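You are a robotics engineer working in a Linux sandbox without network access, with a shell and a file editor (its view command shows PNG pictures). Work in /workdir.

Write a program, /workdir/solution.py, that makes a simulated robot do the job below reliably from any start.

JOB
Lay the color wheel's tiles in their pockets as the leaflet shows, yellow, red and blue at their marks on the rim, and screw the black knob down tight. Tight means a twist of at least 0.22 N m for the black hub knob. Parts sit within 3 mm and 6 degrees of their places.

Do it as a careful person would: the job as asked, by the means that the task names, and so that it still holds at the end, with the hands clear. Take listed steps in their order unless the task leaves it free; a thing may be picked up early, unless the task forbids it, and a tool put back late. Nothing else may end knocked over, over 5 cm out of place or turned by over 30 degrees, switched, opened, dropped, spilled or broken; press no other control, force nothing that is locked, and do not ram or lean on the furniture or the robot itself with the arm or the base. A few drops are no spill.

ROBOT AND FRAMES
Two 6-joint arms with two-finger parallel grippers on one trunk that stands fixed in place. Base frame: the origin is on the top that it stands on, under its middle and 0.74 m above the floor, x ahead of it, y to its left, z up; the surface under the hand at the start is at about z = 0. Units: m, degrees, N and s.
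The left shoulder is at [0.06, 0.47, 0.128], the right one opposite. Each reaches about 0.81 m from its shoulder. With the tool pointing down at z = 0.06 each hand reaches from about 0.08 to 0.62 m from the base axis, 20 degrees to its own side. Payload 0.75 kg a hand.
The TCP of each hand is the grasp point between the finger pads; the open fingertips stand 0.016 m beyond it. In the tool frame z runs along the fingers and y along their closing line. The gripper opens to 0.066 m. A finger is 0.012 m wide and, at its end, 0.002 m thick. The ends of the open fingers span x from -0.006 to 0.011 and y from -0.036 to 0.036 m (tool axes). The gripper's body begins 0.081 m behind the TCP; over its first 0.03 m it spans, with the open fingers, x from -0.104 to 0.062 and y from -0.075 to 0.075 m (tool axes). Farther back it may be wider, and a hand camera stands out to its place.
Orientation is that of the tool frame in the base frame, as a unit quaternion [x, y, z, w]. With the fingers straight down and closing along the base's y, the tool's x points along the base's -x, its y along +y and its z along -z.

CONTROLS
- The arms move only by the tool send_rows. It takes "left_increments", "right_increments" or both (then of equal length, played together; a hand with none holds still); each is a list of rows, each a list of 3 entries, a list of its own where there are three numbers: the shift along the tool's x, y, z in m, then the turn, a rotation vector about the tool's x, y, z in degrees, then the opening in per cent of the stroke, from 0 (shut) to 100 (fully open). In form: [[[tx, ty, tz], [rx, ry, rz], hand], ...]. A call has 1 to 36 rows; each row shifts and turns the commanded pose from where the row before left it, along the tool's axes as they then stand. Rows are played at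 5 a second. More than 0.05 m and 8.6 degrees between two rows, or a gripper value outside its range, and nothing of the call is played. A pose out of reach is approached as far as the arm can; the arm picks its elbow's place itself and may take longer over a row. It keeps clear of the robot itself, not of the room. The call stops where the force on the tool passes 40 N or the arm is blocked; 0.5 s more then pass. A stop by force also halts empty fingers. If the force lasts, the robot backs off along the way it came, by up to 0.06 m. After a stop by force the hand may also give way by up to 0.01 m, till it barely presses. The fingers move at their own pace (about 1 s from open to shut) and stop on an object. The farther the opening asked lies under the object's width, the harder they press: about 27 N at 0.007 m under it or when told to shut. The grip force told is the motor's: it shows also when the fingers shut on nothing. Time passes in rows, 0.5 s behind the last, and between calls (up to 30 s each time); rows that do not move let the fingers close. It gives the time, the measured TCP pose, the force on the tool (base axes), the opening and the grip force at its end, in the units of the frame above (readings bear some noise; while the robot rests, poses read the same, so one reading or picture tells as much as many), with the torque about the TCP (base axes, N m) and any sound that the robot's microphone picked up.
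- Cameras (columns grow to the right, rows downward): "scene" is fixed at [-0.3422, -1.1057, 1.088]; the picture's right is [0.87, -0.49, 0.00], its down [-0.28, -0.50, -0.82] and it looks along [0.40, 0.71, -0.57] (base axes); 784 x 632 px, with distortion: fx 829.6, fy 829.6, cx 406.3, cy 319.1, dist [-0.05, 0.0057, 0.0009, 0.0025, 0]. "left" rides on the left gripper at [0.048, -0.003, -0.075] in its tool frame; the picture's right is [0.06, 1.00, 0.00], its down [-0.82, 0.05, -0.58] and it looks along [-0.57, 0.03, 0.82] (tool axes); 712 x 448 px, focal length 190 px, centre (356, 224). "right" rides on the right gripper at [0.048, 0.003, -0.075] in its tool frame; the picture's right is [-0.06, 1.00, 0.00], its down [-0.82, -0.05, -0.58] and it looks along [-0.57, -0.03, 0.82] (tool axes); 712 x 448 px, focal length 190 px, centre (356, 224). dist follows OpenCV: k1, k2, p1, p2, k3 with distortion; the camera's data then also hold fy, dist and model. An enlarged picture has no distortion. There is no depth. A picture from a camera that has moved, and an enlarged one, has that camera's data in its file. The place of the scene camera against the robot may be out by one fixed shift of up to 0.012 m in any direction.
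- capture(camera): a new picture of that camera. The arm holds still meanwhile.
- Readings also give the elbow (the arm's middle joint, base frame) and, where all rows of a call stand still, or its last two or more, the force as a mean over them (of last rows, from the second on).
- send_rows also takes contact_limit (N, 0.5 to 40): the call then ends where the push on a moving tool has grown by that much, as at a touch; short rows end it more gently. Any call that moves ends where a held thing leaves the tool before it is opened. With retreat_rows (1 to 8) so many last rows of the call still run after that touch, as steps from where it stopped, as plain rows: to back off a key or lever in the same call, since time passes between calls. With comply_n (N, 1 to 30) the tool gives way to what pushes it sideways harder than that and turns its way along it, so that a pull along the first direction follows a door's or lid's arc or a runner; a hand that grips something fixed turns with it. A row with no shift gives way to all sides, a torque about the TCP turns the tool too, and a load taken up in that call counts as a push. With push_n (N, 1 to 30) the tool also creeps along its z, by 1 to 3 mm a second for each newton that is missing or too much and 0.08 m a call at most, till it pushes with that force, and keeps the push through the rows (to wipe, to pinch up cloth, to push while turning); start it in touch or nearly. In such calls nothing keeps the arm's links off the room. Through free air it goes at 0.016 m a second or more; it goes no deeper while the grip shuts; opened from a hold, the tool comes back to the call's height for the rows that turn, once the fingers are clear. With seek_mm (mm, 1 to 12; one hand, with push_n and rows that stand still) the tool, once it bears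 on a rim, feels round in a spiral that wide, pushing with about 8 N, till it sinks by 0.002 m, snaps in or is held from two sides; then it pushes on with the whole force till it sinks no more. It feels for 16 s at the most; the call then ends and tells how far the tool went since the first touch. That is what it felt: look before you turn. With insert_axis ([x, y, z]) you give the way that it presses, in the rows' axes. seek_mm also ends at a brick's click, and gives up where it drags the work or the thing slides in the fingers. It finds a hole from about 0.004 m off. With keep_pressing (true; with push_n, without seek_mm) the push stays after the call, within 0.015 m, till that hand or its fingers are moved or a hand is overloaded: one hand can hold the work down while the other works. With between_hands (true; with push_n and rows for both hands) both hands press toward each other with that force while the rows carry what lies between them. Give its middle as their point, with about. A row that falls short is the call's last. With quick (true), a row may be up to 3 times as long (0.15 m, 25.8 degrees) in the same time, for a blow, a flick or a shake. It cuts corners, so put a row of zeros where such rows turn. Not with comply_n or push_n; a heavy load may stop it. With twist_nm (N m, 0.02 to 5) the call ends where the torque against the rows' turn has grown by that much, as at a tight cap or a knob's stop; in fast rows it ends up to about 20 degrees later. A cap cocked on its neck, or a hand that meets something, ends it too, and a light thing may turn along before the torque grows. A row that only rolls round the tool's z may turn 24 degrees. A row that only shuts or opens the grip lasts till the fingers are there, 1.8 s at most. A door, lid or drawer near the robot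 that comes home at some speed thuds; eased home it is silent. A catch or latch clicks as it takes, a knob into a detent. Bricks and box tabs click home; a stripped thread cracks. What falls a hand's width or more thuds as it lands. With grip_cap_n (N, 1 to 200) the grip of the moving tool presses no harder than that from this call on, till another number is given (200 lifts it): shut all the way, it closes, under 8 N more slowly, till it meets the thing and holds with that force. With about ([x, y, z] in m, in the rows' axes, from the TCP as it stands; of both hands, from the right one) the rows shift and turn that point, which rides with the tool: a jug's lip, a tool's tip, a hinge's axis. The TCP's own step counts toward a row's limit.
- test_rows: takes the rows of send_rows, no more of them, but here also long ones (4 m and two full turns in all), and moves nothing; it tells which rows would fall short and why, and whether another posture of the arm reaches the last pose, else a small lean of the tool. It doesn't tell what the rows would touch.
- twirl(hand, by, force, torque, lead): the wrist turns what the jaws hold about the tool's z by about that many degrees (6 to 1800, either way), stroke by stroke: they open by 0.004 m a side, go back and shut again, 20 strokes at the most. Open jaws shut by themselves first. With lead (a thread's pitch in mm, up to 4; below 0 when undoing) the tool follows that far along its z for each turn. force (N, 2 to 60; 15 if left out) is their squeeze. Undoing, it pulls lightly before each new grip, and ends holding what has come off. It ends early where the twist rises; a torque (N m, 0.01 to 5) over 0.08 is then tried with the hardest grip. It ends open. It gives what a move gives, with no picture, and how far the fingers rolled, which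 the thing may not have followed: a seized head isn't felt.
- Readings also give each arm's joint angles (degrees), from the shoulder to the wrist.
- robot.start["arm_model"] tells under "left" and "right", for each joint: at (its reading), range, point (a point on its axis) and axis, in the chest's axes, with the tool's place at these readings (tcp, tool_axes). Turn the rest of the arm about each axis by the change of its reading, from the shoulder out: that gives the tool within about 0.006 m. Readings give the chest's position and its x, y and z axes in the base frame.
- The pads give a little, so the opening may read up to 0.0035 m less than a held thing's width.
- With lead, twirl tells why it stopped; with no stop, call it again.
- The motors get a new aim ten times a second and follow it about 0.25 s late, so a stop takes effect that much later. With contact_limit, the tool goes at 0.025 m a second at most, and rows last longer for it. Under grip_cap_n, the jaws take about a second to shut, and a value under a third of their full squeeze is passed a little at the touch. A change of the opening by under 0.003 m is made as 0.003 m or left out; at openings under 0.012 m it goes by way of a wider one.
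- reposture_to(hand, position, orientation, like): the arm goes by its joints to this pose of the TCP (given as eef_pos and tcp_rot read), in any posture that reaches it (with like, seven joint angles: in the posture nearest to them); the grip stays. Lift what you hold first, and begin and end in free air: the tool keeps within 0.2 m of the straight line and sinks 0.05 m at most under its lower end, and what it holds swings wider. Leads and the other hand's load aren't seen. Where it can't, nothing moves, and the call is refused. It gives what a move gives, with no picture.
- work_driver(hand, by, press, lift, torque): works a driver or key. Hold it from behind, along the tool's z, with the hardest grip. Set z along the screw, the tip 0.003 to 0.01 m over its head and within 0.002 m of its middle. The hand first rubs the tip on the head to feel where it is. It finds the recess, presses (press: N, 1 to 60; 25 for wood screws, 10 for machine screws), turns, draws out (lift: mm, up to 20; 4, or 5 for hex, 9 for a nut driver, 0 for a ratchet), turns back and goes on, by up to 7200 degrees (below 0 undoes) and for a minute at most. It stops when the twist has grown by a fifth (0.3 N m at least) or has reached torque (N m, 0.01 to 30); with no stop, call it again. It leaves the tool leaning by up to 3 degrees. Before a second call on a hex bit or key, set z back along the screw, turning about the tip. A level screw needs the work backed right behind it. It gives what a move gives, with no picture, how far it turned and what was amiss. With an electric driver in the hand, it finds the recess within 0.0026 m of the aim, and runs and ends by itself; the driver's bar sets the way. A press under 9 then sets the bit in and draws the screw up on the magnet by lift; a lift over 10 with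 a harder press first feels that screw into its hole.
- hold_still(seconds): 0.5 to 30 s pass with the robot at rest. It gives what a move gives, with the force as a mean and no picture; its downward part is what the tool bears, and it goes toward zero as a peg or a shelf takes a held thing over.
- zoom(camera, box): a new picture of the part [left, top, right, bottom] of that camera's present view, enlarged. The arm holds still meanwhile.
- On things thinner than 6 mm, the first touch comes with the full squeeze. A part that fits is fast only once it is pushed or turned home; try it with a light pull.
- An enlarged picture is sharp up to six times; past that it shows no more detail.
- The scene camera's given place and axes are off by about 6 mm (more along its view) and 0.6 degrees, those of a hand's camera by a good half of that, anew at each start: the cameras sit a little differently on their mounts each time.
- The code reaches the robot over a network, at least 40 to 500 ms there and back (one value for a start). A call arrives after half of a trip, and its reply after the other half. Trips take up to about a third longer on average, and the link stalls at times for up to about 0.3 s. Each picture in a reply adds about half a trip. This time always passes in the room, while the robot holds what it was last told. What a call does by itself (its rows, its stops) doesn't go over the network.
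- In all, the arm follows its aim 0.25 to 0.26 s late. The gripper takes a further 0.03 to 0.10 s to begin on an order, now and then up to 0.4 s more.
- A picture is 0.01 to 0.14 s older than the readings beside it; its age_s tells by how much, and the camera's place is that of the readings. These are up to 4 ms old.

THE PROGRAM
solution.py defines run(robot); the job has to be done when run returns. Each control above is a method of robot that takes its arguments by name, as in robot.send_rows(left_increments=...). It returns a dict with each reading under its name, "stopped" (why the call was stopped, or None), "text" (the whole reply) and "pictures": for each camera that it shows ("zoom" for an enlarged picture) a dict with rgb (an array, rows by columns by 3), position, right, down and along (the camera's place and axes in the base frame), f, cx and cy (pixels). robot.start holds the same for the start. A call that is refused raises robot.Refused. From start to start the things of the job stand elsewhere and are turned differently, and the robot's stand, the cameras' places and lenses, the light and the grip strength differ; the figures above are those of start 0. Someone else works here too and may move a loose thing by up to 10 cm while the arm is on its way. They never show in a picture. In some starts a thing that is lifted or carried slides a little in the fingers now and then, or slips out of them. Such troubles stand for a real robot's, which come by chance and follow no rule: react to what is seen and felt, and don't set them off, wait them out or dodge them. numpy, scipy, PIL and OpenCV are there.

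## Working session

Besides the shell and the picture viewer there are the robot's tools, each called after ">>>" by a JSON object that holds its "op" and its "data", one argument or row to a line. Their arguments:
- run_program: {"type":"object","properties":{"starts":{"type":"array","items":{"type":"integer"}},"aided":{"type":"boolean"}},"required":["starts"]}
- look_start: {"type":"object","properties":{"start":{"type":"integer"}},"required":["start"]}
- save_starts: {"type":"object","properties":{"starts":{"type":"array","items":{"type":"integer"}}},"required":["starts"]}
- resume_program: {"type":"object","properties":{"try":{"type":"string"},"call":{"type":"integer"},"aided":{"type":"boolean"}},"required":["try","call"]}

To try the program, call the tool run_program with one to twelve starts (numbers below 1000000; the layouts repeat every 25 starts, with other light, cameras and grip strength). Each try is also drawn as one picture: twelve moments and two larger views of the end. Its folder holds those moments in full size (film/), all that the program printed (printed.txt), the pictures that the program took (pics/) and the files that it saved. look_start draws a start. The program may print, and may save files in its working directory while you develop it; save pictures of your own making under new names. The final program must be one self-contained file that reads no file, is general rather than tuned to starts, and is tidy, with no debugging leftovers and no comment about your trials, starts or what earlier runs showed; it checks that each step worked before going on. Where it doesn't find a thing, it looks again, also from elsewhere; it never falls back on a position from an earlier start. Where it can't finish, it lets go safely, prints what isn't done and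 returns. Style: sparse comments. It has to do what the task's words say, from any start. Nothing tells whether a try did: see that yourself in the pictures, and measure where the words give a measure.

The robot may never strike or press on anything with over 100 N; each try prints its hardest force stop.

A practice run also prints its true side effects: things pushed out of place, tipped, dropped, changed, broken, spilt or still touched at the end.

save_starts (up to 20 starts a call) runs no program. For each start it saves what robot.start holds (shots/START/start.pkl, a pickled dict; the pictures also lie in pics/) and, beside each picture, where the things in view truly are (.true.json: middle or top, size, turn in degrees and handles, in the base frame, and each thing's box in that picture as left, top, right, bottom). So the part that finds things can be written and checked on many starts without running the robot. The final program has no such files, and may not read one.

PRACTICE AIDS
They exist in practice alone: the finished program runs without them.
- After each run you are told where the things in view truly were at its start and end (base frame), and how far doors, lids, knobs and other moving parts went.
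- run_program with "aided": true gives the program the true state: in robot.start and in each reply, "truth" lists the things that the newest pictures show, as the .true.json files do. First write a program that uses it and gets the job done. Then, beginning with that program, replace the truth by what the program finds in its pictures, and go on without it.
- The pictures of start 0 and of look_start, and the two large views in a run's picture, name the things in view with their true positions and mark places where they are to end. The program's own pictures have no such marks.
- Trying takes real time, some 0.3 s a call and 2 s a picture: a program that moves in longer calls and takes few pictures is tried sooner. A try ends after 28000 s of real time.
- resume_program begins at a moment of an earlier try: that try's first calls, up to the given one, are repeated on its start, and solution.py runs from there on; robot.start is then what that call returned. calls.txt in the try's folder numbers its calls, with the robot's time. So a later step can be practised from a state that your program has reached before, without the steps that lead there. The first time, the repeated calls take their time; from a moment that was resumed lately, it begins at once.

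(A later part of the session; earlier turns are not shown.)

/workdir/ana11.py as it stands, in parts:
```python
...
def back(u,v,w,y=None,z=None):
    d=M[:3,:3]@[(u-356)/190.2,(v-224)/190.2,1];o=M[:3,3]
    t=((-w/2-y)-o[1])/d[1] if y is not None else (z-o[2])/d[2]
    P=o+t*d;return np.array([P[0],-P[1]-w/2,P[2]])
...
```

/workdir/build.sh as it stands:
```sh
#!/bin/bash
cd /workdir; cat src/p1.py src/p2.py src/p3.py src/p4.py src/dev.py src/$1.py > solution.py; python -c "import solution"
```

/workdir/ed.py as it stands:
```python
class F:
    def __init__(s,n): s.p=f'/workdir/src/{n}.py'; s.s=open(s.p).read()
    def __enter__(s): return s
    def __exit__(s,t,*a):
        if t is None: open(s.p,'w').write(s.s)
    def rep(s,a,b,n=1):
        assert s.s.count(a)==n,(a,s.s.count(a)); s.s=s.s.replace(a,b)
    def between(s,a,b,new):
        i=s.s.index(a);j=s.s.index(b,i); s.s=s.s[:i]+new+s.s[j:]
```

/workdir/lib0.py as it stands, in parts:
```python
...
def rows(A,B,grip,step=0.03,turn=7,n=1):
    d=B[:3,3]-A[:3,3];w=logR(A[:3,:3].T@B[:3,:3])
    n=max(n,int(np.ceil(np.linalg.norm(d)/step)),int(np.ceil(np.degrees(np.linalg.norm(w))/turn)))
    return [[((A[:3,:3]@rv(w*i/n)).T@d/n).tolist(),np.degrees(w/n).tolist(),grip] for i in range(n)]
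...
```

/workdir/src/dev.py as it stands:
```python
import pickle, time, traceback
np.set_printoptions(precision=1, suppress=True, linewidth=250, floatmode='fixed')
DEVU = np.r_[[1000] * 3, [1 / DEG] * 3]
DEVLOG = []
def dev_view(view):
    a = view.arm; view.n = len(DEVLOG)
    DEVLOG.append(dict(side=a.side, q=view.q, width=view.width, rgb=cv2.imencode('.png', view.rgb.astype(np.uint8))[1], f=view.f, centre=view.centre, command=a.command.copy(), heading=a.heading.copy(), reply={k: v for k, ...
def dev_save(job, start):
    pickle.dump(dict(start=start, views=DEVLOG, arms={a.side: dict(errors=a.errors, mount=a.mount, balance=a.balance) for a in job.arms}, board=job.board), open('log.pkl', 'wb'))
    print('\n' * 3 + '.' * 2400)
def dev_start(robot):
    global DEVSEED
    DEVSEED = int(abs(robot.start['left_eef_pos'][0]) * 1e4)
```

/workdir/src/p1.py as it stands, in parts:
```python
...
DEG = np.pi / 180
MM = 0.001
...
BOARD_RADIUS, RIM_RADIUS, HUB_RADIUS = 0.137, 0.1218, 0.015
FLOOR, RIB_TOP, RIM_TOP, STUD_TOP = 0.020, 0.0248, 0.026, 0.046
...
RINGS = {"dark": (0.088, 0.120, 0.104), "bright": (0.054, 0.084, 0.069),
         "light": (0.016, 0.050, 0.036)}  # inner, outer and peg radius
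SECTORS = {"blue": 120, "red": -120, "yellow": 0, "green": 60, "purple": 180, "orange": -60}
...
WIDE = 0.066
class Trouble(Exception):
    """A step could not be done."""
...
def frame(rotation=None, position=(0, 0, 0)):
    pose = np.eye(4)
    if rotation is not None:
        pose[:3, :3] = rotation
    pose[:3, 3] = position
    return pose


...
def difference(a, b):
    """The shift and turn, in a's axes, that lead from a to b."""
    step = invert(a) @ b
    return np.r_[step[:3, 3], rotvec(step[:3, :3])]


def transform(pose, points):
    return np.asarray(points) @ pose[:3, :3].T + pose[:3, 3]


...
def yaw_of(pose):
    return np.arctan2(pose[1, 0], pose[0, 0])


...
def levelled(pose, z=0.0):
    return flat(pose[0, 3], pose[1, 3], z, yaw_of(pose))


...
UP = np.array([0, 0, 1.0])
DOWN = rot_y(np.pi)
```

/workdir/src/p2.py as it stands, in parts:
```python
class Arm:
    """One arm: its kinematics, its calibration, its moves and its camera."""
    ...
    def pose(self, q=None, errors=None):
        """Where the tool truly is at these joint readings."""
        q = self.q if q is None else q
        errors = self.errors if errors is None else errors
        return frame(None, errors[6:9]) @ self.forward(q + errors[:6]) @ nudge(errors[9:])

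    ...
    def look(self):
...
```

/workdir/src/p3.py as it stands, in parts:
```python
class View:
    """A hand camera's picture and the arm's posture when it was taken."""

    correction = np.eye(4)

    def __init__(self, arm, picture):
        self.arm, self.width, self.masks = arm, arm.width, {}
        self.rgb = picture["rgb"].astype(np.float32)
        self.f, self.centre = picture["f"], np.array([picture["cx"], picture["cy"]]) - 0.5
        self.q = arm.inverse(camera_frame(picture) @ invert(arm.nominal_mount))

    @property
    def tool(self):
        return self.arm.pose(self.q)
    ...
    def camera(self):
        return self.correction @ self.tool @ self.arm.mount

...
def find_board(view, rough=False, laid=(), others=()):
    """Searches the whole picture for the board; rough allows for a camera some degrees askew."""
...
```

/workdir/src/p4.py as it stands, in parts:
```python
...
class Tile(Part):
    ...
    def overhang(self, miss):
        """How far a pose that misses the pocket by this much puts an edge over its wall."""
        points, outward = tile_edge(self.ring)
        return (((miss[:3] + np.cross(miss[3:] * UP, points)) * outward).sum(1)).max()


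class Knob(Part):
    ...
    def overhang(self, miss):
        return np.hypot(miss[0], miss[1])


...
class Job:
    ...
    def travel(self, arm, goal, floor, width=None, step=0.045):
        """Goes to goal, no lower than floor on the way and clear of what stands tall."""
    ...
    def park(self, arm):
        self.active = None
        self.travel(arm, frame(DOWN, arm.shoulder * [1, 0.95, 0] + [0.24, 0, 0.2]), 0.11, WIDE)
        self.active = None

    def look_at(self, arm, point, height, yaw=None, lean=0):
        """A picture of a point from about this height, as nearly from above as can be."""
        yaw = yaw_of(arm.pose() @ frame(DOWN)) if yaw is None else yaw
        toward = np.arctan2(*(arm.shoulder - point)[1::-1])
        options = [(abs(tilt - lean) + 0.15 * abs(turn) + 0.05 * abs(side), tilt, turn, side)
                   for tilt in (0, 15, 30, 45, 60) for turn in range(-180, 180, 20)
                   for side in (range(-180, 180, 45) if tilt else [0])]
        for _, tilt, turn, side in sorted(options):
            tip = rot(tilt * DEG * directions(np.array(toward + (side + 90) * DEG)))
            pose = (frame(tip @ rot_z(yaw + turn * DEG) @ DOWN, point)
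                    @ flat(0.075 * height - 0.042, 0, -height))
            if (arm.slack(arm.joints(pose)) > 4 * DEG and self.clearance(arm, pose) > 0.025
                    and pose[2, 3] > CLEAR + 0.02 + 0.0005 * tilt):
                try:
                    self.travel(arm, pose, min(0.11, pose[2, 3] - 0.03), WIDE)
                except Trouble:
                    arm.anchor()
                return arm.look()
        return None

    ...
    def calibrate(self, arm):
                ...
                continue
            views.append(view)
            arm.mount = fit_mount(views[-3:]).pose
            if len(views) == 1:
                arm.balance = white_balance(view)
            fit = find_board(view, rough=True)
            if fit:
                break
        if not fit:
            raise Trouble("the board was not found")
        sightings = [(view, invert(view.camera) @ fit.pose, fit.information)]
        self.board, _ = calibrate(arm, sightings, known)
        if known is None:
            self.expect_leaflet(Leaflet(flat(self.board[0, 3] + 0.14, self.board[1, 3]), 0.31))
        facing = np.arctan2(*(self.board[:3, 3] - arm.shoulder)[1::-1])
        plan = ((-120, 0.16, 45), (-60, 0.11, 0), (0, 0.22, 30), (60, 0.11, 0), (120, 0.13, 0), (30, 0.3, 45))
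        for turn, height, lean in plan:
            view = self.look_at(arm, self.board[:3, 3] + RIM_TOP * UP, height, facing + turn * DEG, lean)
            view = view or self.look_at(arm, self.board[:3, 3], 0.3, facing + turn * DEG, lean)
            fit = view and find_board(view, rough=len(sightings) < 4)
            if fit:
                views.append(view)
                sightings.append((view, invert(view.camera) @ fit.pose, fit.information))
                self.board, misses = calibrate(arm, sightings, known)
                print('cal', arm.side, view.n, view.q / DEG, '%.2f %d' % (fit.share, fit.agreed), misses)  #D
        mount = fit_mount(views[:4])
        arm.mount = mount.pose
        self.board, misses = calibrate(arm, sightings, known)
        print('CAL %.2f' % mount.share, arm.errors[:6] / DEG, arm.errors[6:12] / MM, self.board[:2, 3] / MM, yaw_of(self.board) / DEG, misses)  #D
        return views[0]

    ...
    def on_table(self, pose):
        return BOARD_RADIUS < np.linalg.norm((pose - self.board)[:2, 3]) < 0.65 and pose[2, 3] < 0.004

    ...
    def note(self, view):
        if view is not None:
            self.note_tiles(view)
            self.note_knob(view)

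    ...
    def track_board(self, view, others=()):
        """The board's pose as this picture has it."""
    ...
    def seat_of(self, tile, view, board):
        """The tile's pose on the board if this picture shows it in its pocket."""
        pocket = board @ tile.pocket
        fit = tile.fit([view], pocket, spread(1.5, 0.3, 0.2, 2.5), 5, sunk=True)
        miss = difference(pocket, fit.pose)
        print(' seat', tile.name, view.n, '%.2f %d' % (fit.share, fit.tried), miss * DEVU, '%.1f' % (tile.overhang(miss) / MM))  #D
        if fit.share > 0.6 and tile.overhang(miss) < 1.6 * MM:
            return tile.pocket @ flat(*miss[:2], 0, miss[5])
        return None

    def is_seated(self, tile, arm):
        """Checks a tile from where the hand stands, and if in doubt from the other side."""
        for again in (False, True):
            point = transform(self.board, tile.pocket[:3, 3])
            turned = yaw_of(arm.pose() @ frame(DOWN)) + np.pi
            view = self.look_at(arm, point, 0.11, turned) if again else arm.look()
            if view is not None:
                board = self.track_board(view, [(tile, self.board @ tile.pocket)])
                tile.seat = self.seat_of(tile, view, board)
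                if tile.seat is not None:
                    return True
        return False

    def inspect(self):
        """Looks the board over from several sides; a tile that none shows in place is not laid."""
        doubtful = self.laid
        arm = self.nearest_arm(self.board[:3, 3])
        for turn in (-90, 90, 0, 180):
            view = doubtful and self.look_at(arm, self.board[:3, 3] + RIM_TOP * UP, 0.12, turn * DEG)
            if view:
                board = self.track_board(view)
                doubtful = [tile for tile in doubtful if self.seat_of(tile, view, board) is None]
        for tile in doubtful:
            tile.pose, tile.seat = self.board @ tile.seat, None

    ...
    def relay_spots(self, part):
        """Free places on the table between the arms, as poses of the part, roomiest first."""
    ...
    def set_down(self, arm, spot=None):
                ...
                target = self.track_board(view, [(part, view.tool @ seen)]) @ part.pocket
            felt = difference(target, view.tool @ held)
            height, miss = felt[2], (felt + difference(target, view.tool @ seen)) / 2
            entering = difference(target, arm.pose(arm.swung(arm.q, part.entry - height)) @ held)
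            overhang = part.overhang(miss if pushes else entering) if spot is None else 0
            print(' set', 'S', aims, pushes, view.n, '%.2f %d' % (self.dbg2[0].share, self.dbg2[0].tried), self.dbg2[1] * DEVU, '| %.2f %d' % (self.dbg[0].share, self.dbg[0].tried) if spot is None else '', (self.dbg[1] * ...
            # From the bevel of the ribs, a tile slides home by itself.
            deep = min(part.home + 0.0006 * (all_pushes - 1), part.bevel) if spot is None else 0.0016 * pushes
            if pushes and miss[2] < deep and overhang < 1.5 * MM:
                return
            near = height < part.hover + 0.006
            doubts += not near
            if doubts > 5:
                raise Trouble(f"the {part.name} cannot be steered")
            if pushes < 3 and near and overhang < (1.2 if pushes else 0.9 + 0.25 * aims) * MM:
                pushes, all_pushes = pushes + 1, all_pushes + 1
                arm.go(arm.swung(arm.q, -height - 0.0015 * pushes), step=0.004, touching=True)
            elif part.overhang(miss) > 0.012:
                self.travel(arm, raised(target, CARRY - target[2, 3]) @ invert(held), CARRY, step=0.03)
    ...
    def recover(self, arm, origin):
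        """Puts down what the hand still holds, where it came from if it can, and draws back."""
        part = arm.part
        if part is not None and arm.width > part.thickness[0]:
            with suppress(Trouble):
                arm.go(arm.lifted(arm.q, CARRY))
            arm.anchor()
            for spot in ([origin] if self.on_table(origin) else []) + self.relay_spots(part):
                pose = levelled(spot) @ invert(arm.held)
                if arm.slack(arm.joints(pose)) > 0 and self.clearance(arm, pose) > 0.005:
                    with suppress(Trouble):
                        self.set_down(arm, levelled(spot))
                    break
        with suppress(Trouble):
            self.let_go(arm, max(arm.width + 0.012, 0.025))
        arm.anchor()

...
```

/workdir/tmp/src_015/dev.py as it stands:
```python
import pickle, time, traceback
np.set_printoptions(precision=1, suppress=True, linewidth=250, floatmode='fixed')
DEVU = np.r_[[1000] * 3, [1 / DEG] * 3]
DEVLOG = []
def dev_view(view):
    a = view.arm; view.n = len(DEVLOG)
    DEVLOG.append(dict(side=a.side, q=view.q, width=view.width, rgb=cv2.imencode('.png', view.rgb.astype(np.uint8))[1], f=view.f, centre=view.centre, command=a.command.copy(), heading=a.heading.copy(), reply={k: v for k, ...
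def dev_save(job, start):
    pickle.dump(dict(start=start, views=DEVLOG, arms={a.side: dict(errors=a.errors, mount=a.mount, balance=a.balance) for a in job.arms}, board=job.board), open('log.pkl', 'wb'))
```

```bash
cd /workdir && cat > /tmp/e.py <<'E'
import sys; sys.path.insert(0,'/workdir')
from ed import F
with F('p3') as f:
    f.rep('''    correction = np.eye(4)

''','')
    f.rep('self.correction @ self.tool','self.tool')
with F('p4') as f:
    f.rep('''                    self.travel(arm, pose, min(0.11, pose[2, 3] - 0.03), WIDE)
''','''                    self.travel(arm, pose, min(0.11, pose[2, 3] - 0.03), None if arm.part else WIDE)
''')
    f.rep('''            if not fit:
                raise Trouble("the board was lost from view")
        self.board = levelled(fit.pose)
        return fit.pose
''','''            if not fit:
                self.regain_board(view.arm)
                raise Trouble("the board was lost from view")
        self.board = levelled(fit.pose)
        return fit.pose

    def regain_board(self, arm):
        for yaw in (0, 120, -120):
            view = self.look_at(arm, self.board[:3, 3], 0.26, yaw * DEG)
            if view is not None:
                load = [(arm.part, view.tool @ arm.held)] if arm.part else []
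                fit = find_board(view, False, self.laid, load)
                print(' regain', view.n, fit and (fit.share, difference(self.board, fit.pose) * DEVU))  #D
                if fit:
                    self.board = levelled(fit.pose)
                    return
''')
    f.rep('tile.overhang(miss) < 1.6 * MM','tile.overhang(miss) < 1.3 * MM')
    f.rep('''        """Checks a tile from where the hand stands, and if in doubt from the other side."""
        for again in (False, True):
            point = transform(self.board, tile.pocket[:3, 3])
            turned = yaw_of(arm.pose() @ frame(DOWN)) + np.pi
            view = self.look_at(arm, point, 0.11, turned) if again else arm.look()
''','''        """Checks a tile from where the hand stands, and if in doubt from other sides."""
        for turn in (0, 180, 90):
            point = transform(self.board, tile.pocket[:3, 3])
            yaw = yaw_of(arm.pose() @ frame(DOWN)) + turn * DEG
            view = self.look_at(arm, point, 0.11, yaw) if turn else arm.look()
''')
    f.rep('''        for turn in (-90, 90, 0, 180):
            view = doubtful and self.look_at(arm, self.board[:3, 3] + RIM_TOP * UP, 0.12, turn * DEG)
            if view:
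                board = self.track_board(view)
                doubtful = [tile for tile in doubtful if self.seat_of(tile, view, board) is None]
''','''        for turn in (-90, 90, 0, 180, -45, 135):
            view = doubtful and self.look_at(arm, self.board[:3, 3] + RIM_TOP * UP, 0.12, turn * DEG)
            if view:
                with suppress(Trouble):
                    board = self.track_board(view)
                    doubtful = [tile for tile in doubtful if self.seat_of(tile, view, board) is None]
''')
    f.rep('''            if pushes and miss[2] < deep and overhang < 1.5 * MM:
                return
''','''            perched = spot is None and abs(difference(held, seen)[3]) > 2.5 * DEG
            if pushes and miss[2] < deep and overhang < 1.5 * MM and not perched:
                return
''')
    f.rep('''            for spot in ([origin] if self.on_table(origin) else []) + self.relay_spots(part):
''','''            gaps = np.linalg.norm(transform(origin, part.outline) - self.board[:3, 3], axis=1) - BOARD_RADIUS
            vacant = [origin] if self.on_table(origin) and gaps.min() > 0 else []
            for spot in vacant + self.relay_spots(part):
''')
E
python /tmp/e.py && cat > src/x5.py <<'E'
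_play = Arm.play
DROPS = {}
def play(self, rows, **options):
    if self.part is not None and self.part.name in DROPS and len(rows) > 7:
        k = max(2, int(DROPS.pop(self.part.name) * len(rows)))
        still = lambda o: [[[0, 0, 0], [0, 0, 0], o]]
        o = 100 * (self.width + 0.006) / WIDE
        _play(self, rows[:k] + still(o) * 4 + still(0) * 2)
        print('!! TEST DROP', self.part.name, (self.pose() @ self.held)[:3, 3] / MM, 'board at', self.board[:2, 3] / MM)
        self.heading, self.fresh, self.command = np.zeros(6), np.zeros(6, bool), self.q.copy()
        return 'test drop'
    return _play(self, rows, **options)
Arm.play = play
_run = run
def run(robot):
    r = np.random.default_rng(int(abs(robot.start['left_eef_pos'][0]) * 1e4))
    names = [f'{ring} {c} tile' for ring in RINGS for c in SECTORS]
    for k in r.choice(18, 6, replace=False): DROPS[names[k]] = r.uniform(.3, 1)
    DROPS['knob'] = r.uniform(.2, 1)
    print(DROPS)
    _run(robot)
E
./build.sh x5
```

```text
(no output)
```

>>> {"op": "run_program", "data": {
  "starts": [103,106,119,120]
}}

```text
start 103: the program ran to its end; ended at 321 s after 155 calls; force stops 0; side effects: none; picture: runs/020_start103/film.png
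truly, at the start (base frame, m): round wheel board middle [0.356, 0.148, 0.023], turned -94.0 degrees; light yellow tile middle [0.227, 0.515, 0.012], turned 100.0 degrees; light orange tile middle [0.175, -0.012, 0.012], turned -97.0 degrees; light red tile middle [0.089, -0.088, 0.012], turned 86.0 degrees; light purple tile middle [0.286, 0.335, 0.012], turned 98.0 degrees; light blue tile middle [0.286, -0.089, 0.012], turned -101.0 degrees; light green tile middle [0.261, 0.442, 0.012], turned -137.0 degrees; bright yellow tile middle [0.413, 0.354, 0.012], turned -108.0 degrees; bright orange tile middle [0.479, -0.067, 0.012], turned -89.0 degrees; bright red tile middle [0.342, 0.352, 0.012], turned -90.0 degrees; bright purple tile middle [0.361, -0.058, 0.012], turned -80.0 degrees; bright blue tile middle [0.484, 0.352, 0.012], turned -100.0 degrees; bright green tile middle [0.419, -0.058, 0.012], turned -90.0 degrees; dark yellow tile middle [0.439, -0.203, 0.012], turned -94.0 degrees; dark orange tile middle [0.36, 0.481, 0.012], turned -87.0 degrees; dark red tile middle [0.599, 0.425, 0.012], turned 20.0 degrees
truly, at the end (base frame, m): round wheel board middle [0.356, 0.148, 0.023], turned -94.0 degrees; light yellow tile middle [0.227, 0.515, 0.012], turned 100.0 degrees; light orange tile middle [0.175, -0.012, 0.012], turned -97.0 degrees; light red tile middle [0.089, -0.088, 0.012], turned 86.0 degrees; light purple tile middle [0.286, 0.335, 0.012], turned 98.0 degrees; light blue tile middle [0.286, -0.089, 0.012], turned -101.0 degrees; light green tile middle [0.261, 0.442, 0.012], turned -137.0 degrees; bright yellow tile middle [0.413, 0.354, 0.012], turned -108.0 degrees; bright orange tile middle [0.479, -0.067, 0.012], turned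 -89.0 degrees; bright red tile middle [0.342, 0.352, 0.012], turned -90.0 degrees; bright purple tile middle [0.361, -0.058, 0.012], turned -80.0 degrees; bright blue tile middle [0.484, 0.352, 0.012], turned -100.0 degrees; bright green tile middle [0.419, -0.058, 0.012], turned -90.0 degrees; dark yellow tile middle [0.454, 0.143, 0.032], turned -94.0 degrees; dark orange tile middle [0.36, 0.481, 0.012], turned -87.0 degrees; dark red tile middle [0.302, 0.066, 0.032], turned 147.0 degrees
light purple tile is not laid; the light orange tile is not laid; the knob is not screwed down.



..........................................................................................................................................................................................................................................................................................................................................................................................................................................................................................................................................................................................................................................................................................................................................................................................................................................................................................................................................................................................................................................................................................................................................................................................................................................................................................................................................................................................................................................................................................................................................................................................................................................................................................................................................................................................................................................................................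......................................................................................................................................................................................................................................................................................................................................................................................................................................................................................................................................................................................................................

start 106: the program ran to its end; ended at 491 s after 207 calls; force stops 0; side effects: none; picture: runs/020_start106/film.png
truly, at the start (base frame, m): round wheel board middle [0.403, 0.143, 0.023], turned -91.0 degrees; light yellow tile middle [0.25, 0.515, 0.012], turned -59.0 degrees; light orange tile middle [0.227, 0.088, 0.012], turned -97.0 degrees; light red tile middle [0.19, -0.228, 0.012], turned -96.0 degrees; light purple tile middle [0.133, 0.228, 0.012], turned -40.0 degrees; light blue tile middle [0.255, -0.046, 0.012], turned -89.0 degrees; light green tile middle [0.256, 0.331, 0.012], turned -100.0 degrees; bright yellow tile middle [0.42, 0.343, 0.012], turned -95.0 degrees; bright orange tile middle [0.491, -0.063, 0.012], turned -93.0 degrees; bright red tile middle [0.338, 0.361, 0.012], turned -95.0 degrees; bright purple tile middle [0.337, -0.059, 0.012], turned -85.0 degrees; bright blue tile middle [0.483, 0.355, 0.012], turned -97.0 degrees; bright green tile middle [0.397, -0.058, 0.012], turned -95.0 degrees; dark yellow tile middle [0.447, -0.2, 0.012], turned -86.0 degrees; dark orange tile middle [0.361, 0.486, 0.012],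 turned -86.0 degrees; dark red tile middle [0.592, 0.414, 0.012], turned 65.0 degrees
truly, at the end (base frame, m): round wheel board middle [0.403, 0.143, 0.023], turned -91.0 degrees; light yellow tile middle [0.25, 0.515, 0.012], turned -59.0 degrees; light orange tile middle [0.227, 0.088, 0.012], turned -97.0 degrees; light red tile middle [0.19, -0.228, 0.012], turned -96.0 degrees; light purple tile middle [0.133, 0.228, 0.012], turned -40.0 degrees; light blue tile middle [0.255, -0.046, 0.012], turned -89.0 degrees; light green tile middle [0.256, 0.331, 0.012], turned -100.0 degrees; bright yellow tile middle [0.42, 0.343, 0.012], turned -95.0 degrees; bright orange tile middle [0.491, -0.063, 0.012], turned -93.0 degrees; bright red tile middle [0.337, 0.361, 0.012], turned -95.0 degrees; bright purple tile middle [0.337, -0.059, 0.012], turned -85.0 degrees; bright blue tile middle [0.483, 0.355, 0.012], turned -97.0 degrees; bright green tile middle [0.397, -0.058, 0.012], turned -95.0 degrees; dark yellow tile middle [0.501, 0.142, 0.032], turned -91.0 degrees; dark orange tile middle [0.38, 0.386, 0.012], turned -96.0 degrees; dark red tile middle [0.592, 0.414, 0.012], turned 65.0 degrees
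light purple tile is not laid; the light orange tile is not laid; the knob is not screwed down.



.............................................................................................................................................................................................................................................................................................................................................................................................................................................................................................................................................................................................................................................................................................................................................................................................................................................................................................................................................................................................................................................................................................................................................................................................................................................................................................................................................................................................................................................................................................................................................................................................................................................................................................................................................................................................................................................................................................................................................................................................................................................................................................................................................................................................................................................................................................................................................................................................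...................................................................................................

start 119: the program ran to its end; ended at 222 s after 108 calls; force stops 0; side effects: none; picture: runs/020_start119/film.png
truly, at the start (base frame, m): round wheel board middle [0.383, 0.151, 0.023], turned -89.0 degrees; light yellow tile middle [0.274, 0.522, 0.012], turned 49.0 degrees; light orange tile middle [0.262, -0.047, 0.012], turned -75.0 degrees; light red tile middle [0.246, -0.196, 0.012], turned -80.0 degrees; light purple tile middle [0.17, 0.25, 0.012], turned 168.0 degrees; light blue tile middle [0.17, -0.041, 0.012], turned -145.0 degrees; light green tile middle [0.248, 0.35, 0.012], turned 51.0 degrees; bright yellow tile middle [0.435, 0.35, 0.012], turned -105.0 degrees; bright orange tile middle [0.476, -0.076, 0.012], turned -90.0 degrees; bright red tile middle [0.312, 0.346, 0.012], turned -92.0 degrees; bright purple tile middle [0.358, -0.046, 0.012], turned -92.0 degrees; bright blue tile middle [0.541, 0.429, 0.012], turned 173.0 degrees; bright green tile middle [0.412, -0.051, 0.012], turned -89.0 degrees; dark yellow tile middle [0.436, -0.196, 0.012], turned -94.0 degrees; dark orange tile middle [0.347, 0.486, 0.012], turned -93.0 degrees; dark red tile middle [0.586, 0.528, 0.012], turned -164.0 degrees
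truly, at the end (base frame, m): round wheel board middle [0.383, 0.151, 0.023], turned -89.0 degrees; light yellow tile middle [0.274, 0.522, 0.012], turned 49.0 degrees; light orange tile middle [0.262, -0.047, 0.012], turned -75.0 degrees; light red tile middle [0.246, -0.196, 0.012], turned -80.0 degrees; light purple tile middle [0.17, 0.25, 0.012], turned 168.0 degrees; light blue tile middle [0.17, -0.041, 0.012], turned -145.0 degrees; light green tile middle [0.248, 0.35, 0.012], turned 51.0 degrees; bright yellow tile middle [0.435, 0.35, 0.012], turned -105.0 degrees; bright orange tile middle [0.476, -0.076, 0.012], turned -90.0 degrees; bright red tile middle [0.312, 0.346, 0.012], turned -92.0 degrees; bright purple tile middle [0.358, -0.046, 0.012], turned -92.0 degrees; bright blue tile middle [0.541, 0.429, 0.012], turned 173.0 degrees; bright green tile middle [0.412, -0.051, 0.012], turned -89.0 degrees; dark yellow tile middle [0.437, -0.201, 0.012], turned -114.0 degrees; dark orange tile middle [0.347, 0.486, 0.012], turned -93.0 degrees; dark red tile middle [0.336, 0.064, 0.032], turned 151.0 degrees
light purple tile is not laid; the light orange tile is not laid; the knob is not screwed down.



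................................................................................................................................................................................................................................................................................................................................................................................................................................................................................................................................................................................................................................................................................................................................................................................................................................................................................................................................................................................................................................................................................................................................................................................................................................................................................................................................................................................................................................................................................................................................................................................................................................................................................................................................................................................................................................................................................................................................................................................................................................................................................................................................................................................................................................................................................................................................................................................................................................................................................................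

start 120: the program ran to its end; ended at 388 s after 242 calls; force stops 0; side effects: none; picture: runs/020_start120/film.png
truly, at the start (base frame, m): round wheel board middle [0.397, 0.256, 0.023], turned -91.0 degrees; light yellow tile middle [0.181, 0.587, 0.012], turned -101.0 degrees; light orange tile middle [0.186, 0.056, 0.012], turned -127.0 degrees; light red tile middle [0.371, -0.089, 0.012], turned -106.0 degrees; light purple tile middle [0.183, 0.413, 0.012], turned -83.0 degrees; light blue tile middle [0.202, -0.033, 0.012], turned 52.0 degrees; light green tile middle [0.287, 0.439, 0.012], turned -80.0 degrees; bright yellow tile middle [0.419, 0.452, 0.012], turned -90.0 degrees; bright orange tile middle [0.493, 0.011, 0.012], turned -76.0 degrees; bright red tile middle [0.342, 0.452, 0.012], turned -90.0 degrees; bright purple tile middle [0.334, 0.056, 0.012], turned -76.0 degrees; bright blue tile middle [0.494, 0.438, 0.012], turned -175.0 degrees; bright green tile middle [0.405, 0.013, 0.012], turned -97.0 degrees; dark yellow tile middle [0.439, -0.117, 0.012], turned -90.0 degrees; dark orange tile middle [0.343, 0.572, 0.012], turned -85.0 degrees; dark red tile middle [0.589, 0.578, 0.012], turned 83.0 degrees
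truly, at the end (base frame, m): round wheel board middle [0.397, 0.256, 0.023], turned -91.0 degrees; light yellow tile middle [0.181, 0.587, 0.012], turned -101.0 degrees; light orange tile middle [0.186, 0.056, 0.012], turned -127.0 degrees; light red tile middle [0.371, -0.089, 0.012], turned -106.0 degrees; light purple tile middle [0.183, 0.413, 0.012], turned -83.0 degrees; light blue tile middle [0.202, -0.033, 0.012], turned 52.0 degrees; light green tile middle [0.287, 0.439, 0.012], turned -80.0 degrees; bright yellow tile middle [0.419, 0.452, 0.012], turned -90.0 degrees; bright orange tile middle [0.493, 0.011, 0.012], turned -76.0 degrees; bright red tile middle [0.362, 0.204, 0.036], turned 153.0 degrees; bright purple tile middle [0.334, 0.056, 0.012], turned -76.0 degrees; bright blue tile middle [0.364, 0.314, 0.032], turned 29.0 degrees; bright green tile middle [0.405, 0.013, 0.012], turned -97.0 degrees; dark yellow tile middle [0.495, 0.255, 0.032], turned -91.0 degrees; dark orange tile middle [0.445, 0.17, 0.032], turned -151.0 degrees; dark red tile middle [0.346, 0.172, 0.032], turned 149.0 degrees
light purple tile is not laid; the light orange tile is not laid; the knob is not screwed down.



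................................................................................................................................................................................................................................................................................................................................................................................................................................................................................................................................................................................................................................................................................................................................................................................................................................................................................................................................................................................................................................................................................................................................................................................................................................................................................................................................................................................................................................................................................................................................................................................................................................................................................................................................................................................................................................................................................................................................................................................................................................................................................................................................................................................................................................................................................................................................................................................................................................................................................................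
```

```bash
cd /workdir && for s in 103 106 119 120; do echo == $s; grep -v '^\.\.\.\|^ seat\|^cal\|^knob?' runs/020_start$s/printed.txt | tail -22 | cut -c1-190; done
```

```text
== 103
  File "solution.py", line 1555, in lay_tiles
    self.bring(tile)
    ~~~~~~~~~~^^^^^^
  File "solution.py", line 1455, in bring
    self.set_down(arm, spot)
    ~~~~~~~~~~~~~^^^^^^^^^^^
  File "solution.py", line 1380, in set_down
    self.travel(arm, raised(target, CARRY - target[2, 3]) @ invert(arm.held), floor, step=0.03)
    ~~~~~~~~~~~^^^^^^^^^^^^^^^^^^^^^^^^^^^^^^^^^^^^^^^^^^^^^^^^^^^^^^^^^^^^^^^^^^^^^^^^^^^^^^^^
  File "solution.py", line 1040, in travel
    arm.follow(arm.line(arm.q, first, 0.015) + best[1] + arm.line(last, end, 0.015), width)
    ~~~~~~~~~~^^^^^^^^^^^^^^^^^^^^^^^^^^^^^^^^^^^^^^^^^^^^^^^^^^^^^^^^^^^^^^^^^^^^^^^^^^^^^
  File "solution.py", line 266, in follow
    hitch = self.play(rows + [[[0, 0, 0], [0, 0, 0], self.opening]] * rest)
  File "solution.py", line 1615, in play
    print('!! TEST DROP', self.part.name, (self.pose() @ self.held)[:3, 3] / MM, 'board at', self.board[:2, 3] / MM)
                                                                                             ^^^^^^^^^^
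AttributeError: 'Arm' object has no attribute 'board'
Not done: the dark green tile is not laid; the dark purple tile is not laid; the dark orange tile is not laid; the bright blue tile is not laid; the bright red tile is not laid; the bright y



== 106
  File "solution.py", line 1555, in lay_tiles
    self.bring(tile)
    ~~~~~~~~~~^^^^^^
  File "solution.py", line 1455, in bring
    self.set_down(arm, spot)
    ~~~~~~~~~~~~~^^^^^^^^^^^
  File "solution.py", line 1380, in set_down
    self.travel(arm, raised(target, CARRY - target[2, 3]) @ invert(arm.held), floor, step=0.03)
    ~~~~~~~~~~~^^^^^^^^^^^^^^^^^^^^^^^^^^^^^^^^^^^^^^^^^^^^^^^^^^^^^^^^^^^^^^^^^^^^^^^^^^^^^^^^
  File "solution.py", line 1040, in travel
    arm.follow(arm.line(arm.q, first, 0.015) + best[1] + arm.line(last, end, 0.015), width)
    ~~~~~~~~~~^^^^^^^^^^^^^^^^^^^^^^^^^^^^^^^^^^^^^^^^^^^^^^^^^^^^^^^^^^^^^^^^^^^^^^^^^^^^^
  File "solution.py", line 266, in follow
    hitch = self.play(rows + [[[0, 0, 0], [0, 0, 0], self.opening]] * rest)
  File "solution.py", line 1615, in play
    print('!! TEST DROP', self.part.name, (self.pose() @ self.held)[:3, 3] / MM, 'board at', self.board[:2, 3] / MM)
                                                                                             ^^^^^^^^^^
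AttributeError: 'Arm' object has no attribute 'board'
Not done: the dark red tile is not laid; the dark orange tile is not laid; the bright blue tile is not laid; the bright red tile is not laid; the bright yellow tile is not laid; the bright g



== 119
    ~~~~~~~~~~^^^^^^
  File "solution.py", line 1455, in bring
    self.set_down(arm, spot)
    ~~~~~~~~~~~~~^^^^^^^^^^^
  File "solution.py", line 1380, in set_down
    self.travel(arm, raised(target, CARRY - target[2, 3]) @ invert(arm.held), floor, step=0.03)
    ~~~~~~~~~~~^^^^^^^^^^^^^^^^^^^^^^^^^^^^^^^^^^^^^^^^^^^^^^^^^^^^^^^^^^^^^^^^^^^^^^^^^^^^^^^^
  File "solution.py", line 1040, in travel
    arm.follow(arm.line(arm.q, first, 0.015) + best[1] + arm.line(last, end, 0.015), width)
    ~~~~~~~~~~^^^^^^^^^^^^^^^^^^^^^^^^^^^^^^^^^^^^^^^^^^^^^^^^^^^^^^^^^^^^^^^^^^^^^^^^^^^^^
  File "solution.py", line 266, in follow
    hitch = self.play(rows + [[[0, 0, 0], [0, 0, 0], self.opening]] * rest)
  File "solution.py", line 1615, in play
    print('!! TEST DROP', self.part.name, (self.pose() @ self.held)[:3, 3] / MM, 'board at', self.board[:2, 3] / MM)
                                                                                             ^^^^^^^^^^
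AttributeError: 'Arm' object has no attribute 'board'
!! 216.0 right hand out of reach, approached as far as the arm can row 7 (row 7: the arm is stretched; short by 0.011 m and 1.0 degrees) [-4.8, -1.5, -1.8] 0.0661
tight route -12.9 [79, 95]
Not done: the dark yellow tile is not laid; the dark green tile is not laid; the dark purple tile is not laid; the dark orange tile is not laid; the bright blue tile is not laid; the bright 



== 120
  File "solution.py", line 1555, in lay_tiles
    self.bring(tile)
    ~~~~~~~~~~^^^^^^
  File "solution.py", line 1455, in bring
    self.set_down(arm, spot)
    ~~~~~~~~~~~~~^^^^^^^^^^^
  File "solution.py", line 1380, in set_down
    self.travel(arm, raised(target, CARRY - target[2, 3]) @ invert(arm.held), floor, step=0.03)
    ~~~~~~~~~~~^^^^^^^^^^^^^^^^^^^^^^^^^^^^^^^^^^^^^^^^^^^^^^^^^^^^^^^^^^^^^^^^^^^^^^^^^^^^^^^^
  File "solution.py", line 1040, in travel
    arm.follow(arm.line(arm.q, first, 0.015) + best[1] + arm.line(last, end, 0.015), width)
    ~~~~~~~~~~^^^^^^^^^^^^^^^^^^^^^^^^^^^^^^^^^^^^^^^^^^^^^^^^^^^^^^^^^^^^^^^^^^^^^^^^^^^^^
  File "solution.py", line 266, in follow
    hitch = self.play(rows + [[[0, 0, 0], [0, 0, 0], self.opening]] * rest)
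  File "solution.py", line 1615, in play
    print('!! TEST DROP', self.part.name, (self.pose() @ self.held)[:3, 3] / MM, 'board at', self.board[:2, 3] / MM)
                                                                                             ^^^^^^^^^^
AttributeError: 'Arm' object has no attribute 'board'
Not done: the bright red tile is not laid; the bright yellow tile is not laid; the bright green tile is not laid; the bright purple tile is not laid; the bright orange tile is not laid; the 
```

```bash
cd /workdir && sed -i "s/, 'board at', self.board\[:2, 3\] \/ MM//" src/x5.py && cat > /tmp/e.py <<'E'
import sys; sys.path.insert(0,'/workdir')
from ed import F
with F('p2') as f:
    f.rep('''            self.note(self.robot.send_rows(**{self.side + "_increments": rows[i:i + 36]}, **options))
''','''            try:
                self.note(self.robot.send_rows(**{self.side + "_increments": rows[i:i + 36]}, **options))
            except self.robot.Refused as refusal:
                raise Trouble(f"a move was refused ({refusal})") from refusal
''')
with F('p4') as f:
    f.rep('''    def recover(self, arm, origin):
        """Puts down what the hand still holds, where it came from if it can, and draws back."""
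        part = arm.part
        if part is not None and arm.width > part.thickness[0]:
''','''    def recover(self, arm):
        """Puts down what the hand still holds, where it came from if it can, and draws back."""
        part = arm.part
        if part is not None and arm.width > part.thickness[0]:
            origin = part.pose
''')
    f.rep('''            origin = part.pose
            try:
                self.pick''','''            try:
                self.pick''')
    f.rep('self.recover(arm, origin)','self.recover(arm)')
    f.rep('''        with suppress(Trouble, robot.Refused):
            job.park(arm)
''','''        with suppress(Trouble, robot.Refused):
            if arm.part is not None:
                job.recover(arm)
            job.park(arm)
''')
    f.rep('''    with suppress(Trouble): job.look_at(job.arms[0], job.board[:3, 3], .16)  #D
''','')
E
python /tmp/e.py && ./build.sh x5
```

```text
(no output)
```

>>> {"op": "run_program", "data": {
  "starts": [103,106,119,120]
}}

```text
start 103: the program ran to its end; ended at 1400 s after 773 calls; force stops 0; side effects: none; picture: runs/021_start103/film.png
truly, at the start (base frame, m): round wheel board middle [0.356, 0.148, 0.023], turned -94.0 degrees; light yellow tile middle [0.227, 0.515, 0.012], turned 100.0 degrees; light orange tile middle [0.175, -0.012, 0.012], turned -97.0 degrees; light red tile middle [0.089, -0.088, 0.012], turned 86.0 degrees; light purple tile middle [0.286, 0.335, 0.012], turned 98.0 degrees; light blue tile middle [0.286, -0.089, 0.012], turned -101.0 degrees; light green tile middle [0.261, 0.442, 0.012], turned -137.0 degrees; bright yellow tile middle [0.413, 0.354, 0.012], turned -108.0 degrees; bright orange tile middle [0.479, -0.067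, 0.012], turned -89.0 degrees; bright red tile middle [0.342, 0.352, 0.012], turned -90.0 degrees; bright purple tile middle [0.361, -0.058, 0.012], turned -80.0 degrees; bright blue tile middle [0.484, 0.352, 0.012], turned -100.0 degrees; bright green tile middle [0.419, -0.058, 0.012], turned -90.0 degrees; dark yellow tile middle [0.439, -0.203, 0.012], turned -94.0 degrees; dark orange tile middle [0.36, 0.481, 0.012], turned -87.0 degrees; dark red tile middle [0.599, 0.425, 0.012], turned 20.0 degrees
truly, at the end (base frame, m): round wheel board middle [0.354, 0.149, 0.023], turned -94.0 degrees; light yellow tile middle [0.386, 0.147, 0.032], turned -93.0 degrees; light orange tile middle [0.368, 0.12, 0.032], turned -154.0 degrees; light red tile middle [0.336, 0.122, 0.032], turned 146.0 degrees; light purple tile middle [0.322, 0.151, 0.032], turned 86.0 degrees; light blue tile middle [0.34, 0.178, 0.032], turned 27.0 degrees; light green tile middle [0.372, 0.176, 0.032], turned -34.0 degrees; bright yellow tile middle [0.42, 0.145, 0.032], turned -94.0 degrees; bright orange tile middle [0.384, 0.091, 0.032], turned -154.0 degrees; bright red tile middle [0.317, 0.094, 0.032], turned 146.0 degrees; bright purple tile middle [0.288, 0.153, 0.032], turned 86.0 degrees; bright blue tile middle [0.326, 0.208, 0.032], turned 26.0 degrees; bright green tile middle [0.39, 0.204, 0.032], turned -34.0 degrees; dark yellow tile middle [0.452, 0.142, 0.032], turned -94.0 degrees; dark orange tile middle [0.398, 0.061, 0.032], turned -154.0 degrees; dark red tile middle [0.3, 0.067, 0.032], turned 146.0 degrees
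0.0288
 tighten 0.50 -74.0 -71.8 0.0288
 knob 281 0.76 54 [ 0.6 -0.1 27.4 -1.0 -0.2  0.0]
Done.



.............................................................................................................................................................................................................................................................................................................................................................................................................................................................................................................................................................................................................................................................................................................................................................................................................................................................................................................................................................................................................................................................................................................................................................................................................................................................................................................................................................................................................................................................................................................................................................................................................................................................................................................................................................................................................................................................................................................................................................................................................................................................................................................................................................................................................................................................................................................................................................................................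...................................................................................................

start 106: the program ran to its end; ended at 1555 s after 771 calls; force stops 0; side effects: none; picture: runs/021_start106/film.png
truly, at the start (base frame, m): round wheel board middle [0.403, 0.143, 0.023], turned -91.0 degrees; light yellow tile middle [0.25, 0.515, 0.012], turned -59.0 degrees; light orange tile middle [0.227, 0.088, 0.012], turned -97.0 degrees; light red tile middle [0.19, -0.228, 0.012], turned -96.0 degrees; light purple tile middle [0.133, 0.228, 0.012], turned -40.0 degrees; light blue tile middle [0.255, -0.046, 0.012], turned -89.0 degrees; light green tile middle [0.256, 0.331, 0.012], turned -100.0 degrees; bright yellow tile middle [0.42, 0.343, 0.012], turned -95.0 degrees; bright orange tile middle [0.491, -0.063, 0.012], turned -93.0 degrees; bright red tile middle [0.338, 0.361, 0.012], turned -95.0 degrees; bright purple tile middle [0.337, -0.059, 0.012], turned -85.0 degrees; bright blue tile middle [0.483, 0.355, 0.012], turned -97.0 degrees; bright green tile middle [0.397, -0.058, 0.012], turned -95.0 degrees; dark yellow tile middle [0.447, -0.2, 0.012], turned -86.0 degrees; dark orange tile middle [0.361, 0.486, 0.012], turned -86.0 degrees; dark red tile middle [0.592, 0.414, 0.012], turned 65.0 degrees
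truly, at the end (base frame, m): round wheel board middle [0.401, 0.144, 0.023], turned -91.0 degrees; light yellow tile middle [0.434, 0.144, 0.032], turned -91.0 degrees; light orange tile middle [0.417, 0.116, 0.032], turned -151.0 degrees; light red tile middle [0.385, 0.116, 0.032], turned 150.0 degrees; light purple tile middle [0.369, 0.145, 0.032], turned 89.0 degrees; light blue tile middle [0.385, 0.173, 0.032], turned 29.0 degrees; light green tile middle [0.418, 0.172, 0.032], turned -30.0 degrees; bright yellow tile middle [0.467, 0.144, 0.032], turned -91.0 degrees; bright orange tile middle [0.433, 0.087, 0.032], turned -151.0 degrees; bright red tile middle [0.368, 0.088, 0.032], turned 149.0 degrees; bright purple tile middle [0.336, 0.146, 0.032], turned 89.0 degrees; bright blue tile middle [0.369, 0.202, 0.032], turned 29.0 degrees; bright green tile middle [0.435, 0.201, 0.032], turned -31.0 degrees; dark yellow tile middle [0.5, 0.143, 0.032], turned -91.0 degrees; dark orange tile middle [0.449, 0.058, 0.032], turned -151.0 degrees; dark red tile middle [0.351, 0.06, 0.032], turned 149.0 degrees
0.0288
 tighten 0.47 -57.2 -55.3 0.0288
 knob 286 0.85 53 [ 0.3  0.2 27.4 -1.0  0.1 -0.0]
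Done.



.......................................................................................................................................................................................................................................................................................................................................................................................................................................................................................................................................................................................................................................................................................................................................................................................................................................................................................................................................................................................................................................................................................................................................................................................................................................................................................................................................................................................................................................................................................................................................................................................................................................................................................................................................................................................................................................................................................................................................................................................................................................................................................................................................................................................................................................................................................................................................................................................................................................................................................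.........

start 119: the program ran to its end; ended at 1196 s after 677 calls; force stops 0; side effects: none; picture: runs/021_start119/film.png
truly, at the start (base frame, m): round wheel board middle [0.383, 0.151, 0.023], turned -89.0 degrees; light yellow tile middle [0.274, 0.522, 0.012], turned 49.0 degrees; light orange tile middle [0.262, -0.047, 0.012], turned -75.0 degrees; light red tile middle [0.246, -0.196, 0.012], turned -80.0 degrees; light purple tile middle [0.17, 0.25, 0.012], turned 168.0 degrees; light blue tile middle [0.17, -0.041, 0.012], turned -145.0 degrees; light green tile middle [0.248, 0.35, 0.012], turned 51.0 degrees; bright yellow tile middle [0.435, 0.35, 0.012], turned -105.0 degrees; bright orange tile middle [0.476, -0.076, 0.012], turned -90.0 degrees; bright red tile middle [0.312, 0.346, 0.012], turned -92.0 degrees; bright purple tile middle [0.358, -0.046, 0.012], turned -92.0 degrees; bright blue tile middle [0.541, 0.429, 0.012], turned 173.0 degrees; bright green tile middle [0.412, -0.051, 0.012], turned -89.0 degrees; dark yellow tile middle [0.436, -0.196, 0.012], turned -94.0 degrees; dark orange tile middle [0.347, 0.486, 0.012], turned -93.0 degrees; dark red tile middle [0.586, 0.528, 0.012], turned -164.0 degrees
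truly, at the end (base frame, m): round wheel board middle [0.38, 0.154, 0.023], turned -90.0 degrees; light yellow tile middle [0.412, 0.154, 0.032], turned -90.0 degrees; light orange tile middle [0.396, 0.126, 0.032], turned -150.0 degrees; light red tile middle [0.363, 0.126, 0.032], turned 150.0 degrees; light purple tile middle [0.347, 0.155, 0.032], turned 90.0 degrees; light blue tile middle [0.364, 0.182, 0.032], turned 30.0 degrees; light green tile middle [0.396, 0.182, 0.032], turned -30.0 degrees; bright yellow tile middle [0.445, 0.154, 0.032], turned -90.0 degrees; bright orange tile middle [0.413, 0.097, 0.032], turned -150.0 degrees; bright red tile middle [0.347, 0.097, 0.032], turned 150.0 degrees; bright purple tile middle [0.314, 0.154, 0.032], turned 90.0 degrees; bright blue tile middle [0.347, 0.211, 0.032], turned 30.0 degrees; bright green tile middle [0.412, 0.211, 0.032], turned -31.0 degrees; dark yellow tile middle [0.478, 0.155, 0.032], turned -90.0 degrees; dark orange tile middle [0.429, 0.069, 0.032], turned -150.0 degrees; dark red tile middle [0.331, 0.069, 0.032], turned 150.0 degrees
0.0269
 tighten 0.48 -44.2 -42.4 0.0269
 knob 246 0.86 56 [ 0.0 -0.1 28.1  0.1  0.5 -0.0]
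Done.



.......................................................................................................................................................................................................................................................................................................................................................................................................................................................................................................................................................................................................................................................................................................................................................................................................................................................................................................................................................................................................................................................................................................................................................................................................................................................................................................................................................................................................................................................................................................................................................................................................................................................................................................................................................................................................................................................................................................................................................................................................................................................................................................................................................................................................................................................................................................................................................................................................................................................................................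.........

start 120: the program ran to its end; ended at 1072 s after 642 calls; force stops 0; side effects: none; picture: runs/021_start120/film.png
truly, at the start (base frame, m): round wheel board middle [0.397, 0.256, 0.023], turned -91.0 degrees; light yellow tile middle [0.181, 0.587, 0.012], turned -101.0 degrees; light orange tile middle [0.186, 0.056, 0.012], turned -127.0 degrees; light red tile middle [0.371, -0.089, 0.012], turned -106.0 degrees; light purple tile middle [0.183, 0.413, 0.012], turned -83.0 degrees; light blue tile middle [0.202, -0.033, 0.012], turned 52.0 degrees; light green tile middle [0.287, 0.439, 0.012], turned -80.0 degrees; bright yellow tile middle [0.419, 0.452, 0.012], turned -90.0 degrees; bright orange tile middle [0.493, 0.011, 0.012], turned -76.0 degrees; bright red tile middle [0.342, 0.452, 0.012], turned -90.0 degrees; bright purple tile middle [0.334, 0.056, 0.012], turned -76.0 degrees; bright blue tile middle [0.494, 0.438, 0.012], turned -175.0 degrees; bright green tile middle [0.405, 0.013, 0.012], turned -97.0 degrees; dark yellow tile middle [0.439, -0.117, 0.012], turned -90.0 degrees; dark orange tile middle [0.343, 0.572, 0.012], turned -85.0 degrees; dark red tile middle [0.589, 0.578, 0.012], turned 83.0 degrees
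truly, at the end (base frame, m): round wheel board middle [0.395, 0.257, 0.023], turned -92.0 degrees; light yellow tile middle [0.427, 0.257, 0.032], turned -92.0 degrees; light orange tile middle [0.41, 0.229, 0.032], turned -152.0 degrees; light red tile middle [0.377, 0.23, 0.032], turned 149.0 degrees; light purple tile middle [0.362, 0.259, 0.032], turned 89.0 degrees; light blue tile middle [0.379, 0.286, 0.032], turned 28.0 degrees; light green tile middle [0.412, 0.285, 0.032], turned -31.0 degrees; bright yellow tile middle [0.46, 0.256, 0.032], turned -91.0 degrees; bright orange tile middle [0.426, 0.2, 0.032], turned -152.0 degrees; bright red tile middle [0.359, 0.201, 0.032], turned 148.0 degrees; bright purple tile middle [0.328, 0.259, 0.032], turned 89.0 degrees; bright blue tile middle [0.363, 0.315, 0.032], turned 29.0 degrees; bright green tile middle [0.429, 0.313, 0.032], turned -32.0 degrees; dark yellow tile middle [0.493, 0.254, 0.032], turned -92.0 degrees; dark orange tile middle [0.441, 0.171, 0.032], turned -152.0 degrees; dark red tile middle [0.343, 0.174, 0.032], turned 149.0 degrees
0.0285
 tighten 0.47 -64.1 -61.6 0.0285
 knob 238 0.83 54 [-0.1 -0.2 29.2 -0.1 -0.2 -0.0]
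Done.



.......................................................................................................................................................................................................................................................................................................................................................................................................................................................................................................................................................................................................................................................................................................................................................................................................................................................................................................................................................................................................................................................................................................................................................................................................................................................................................................................................................................................................................................................................................................................................................................................................................................................................................................................................................................................................................................................................................................................................................................................................................................................................................................................................................................................................................................................................................................................................................................................................................................................................................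.........
```

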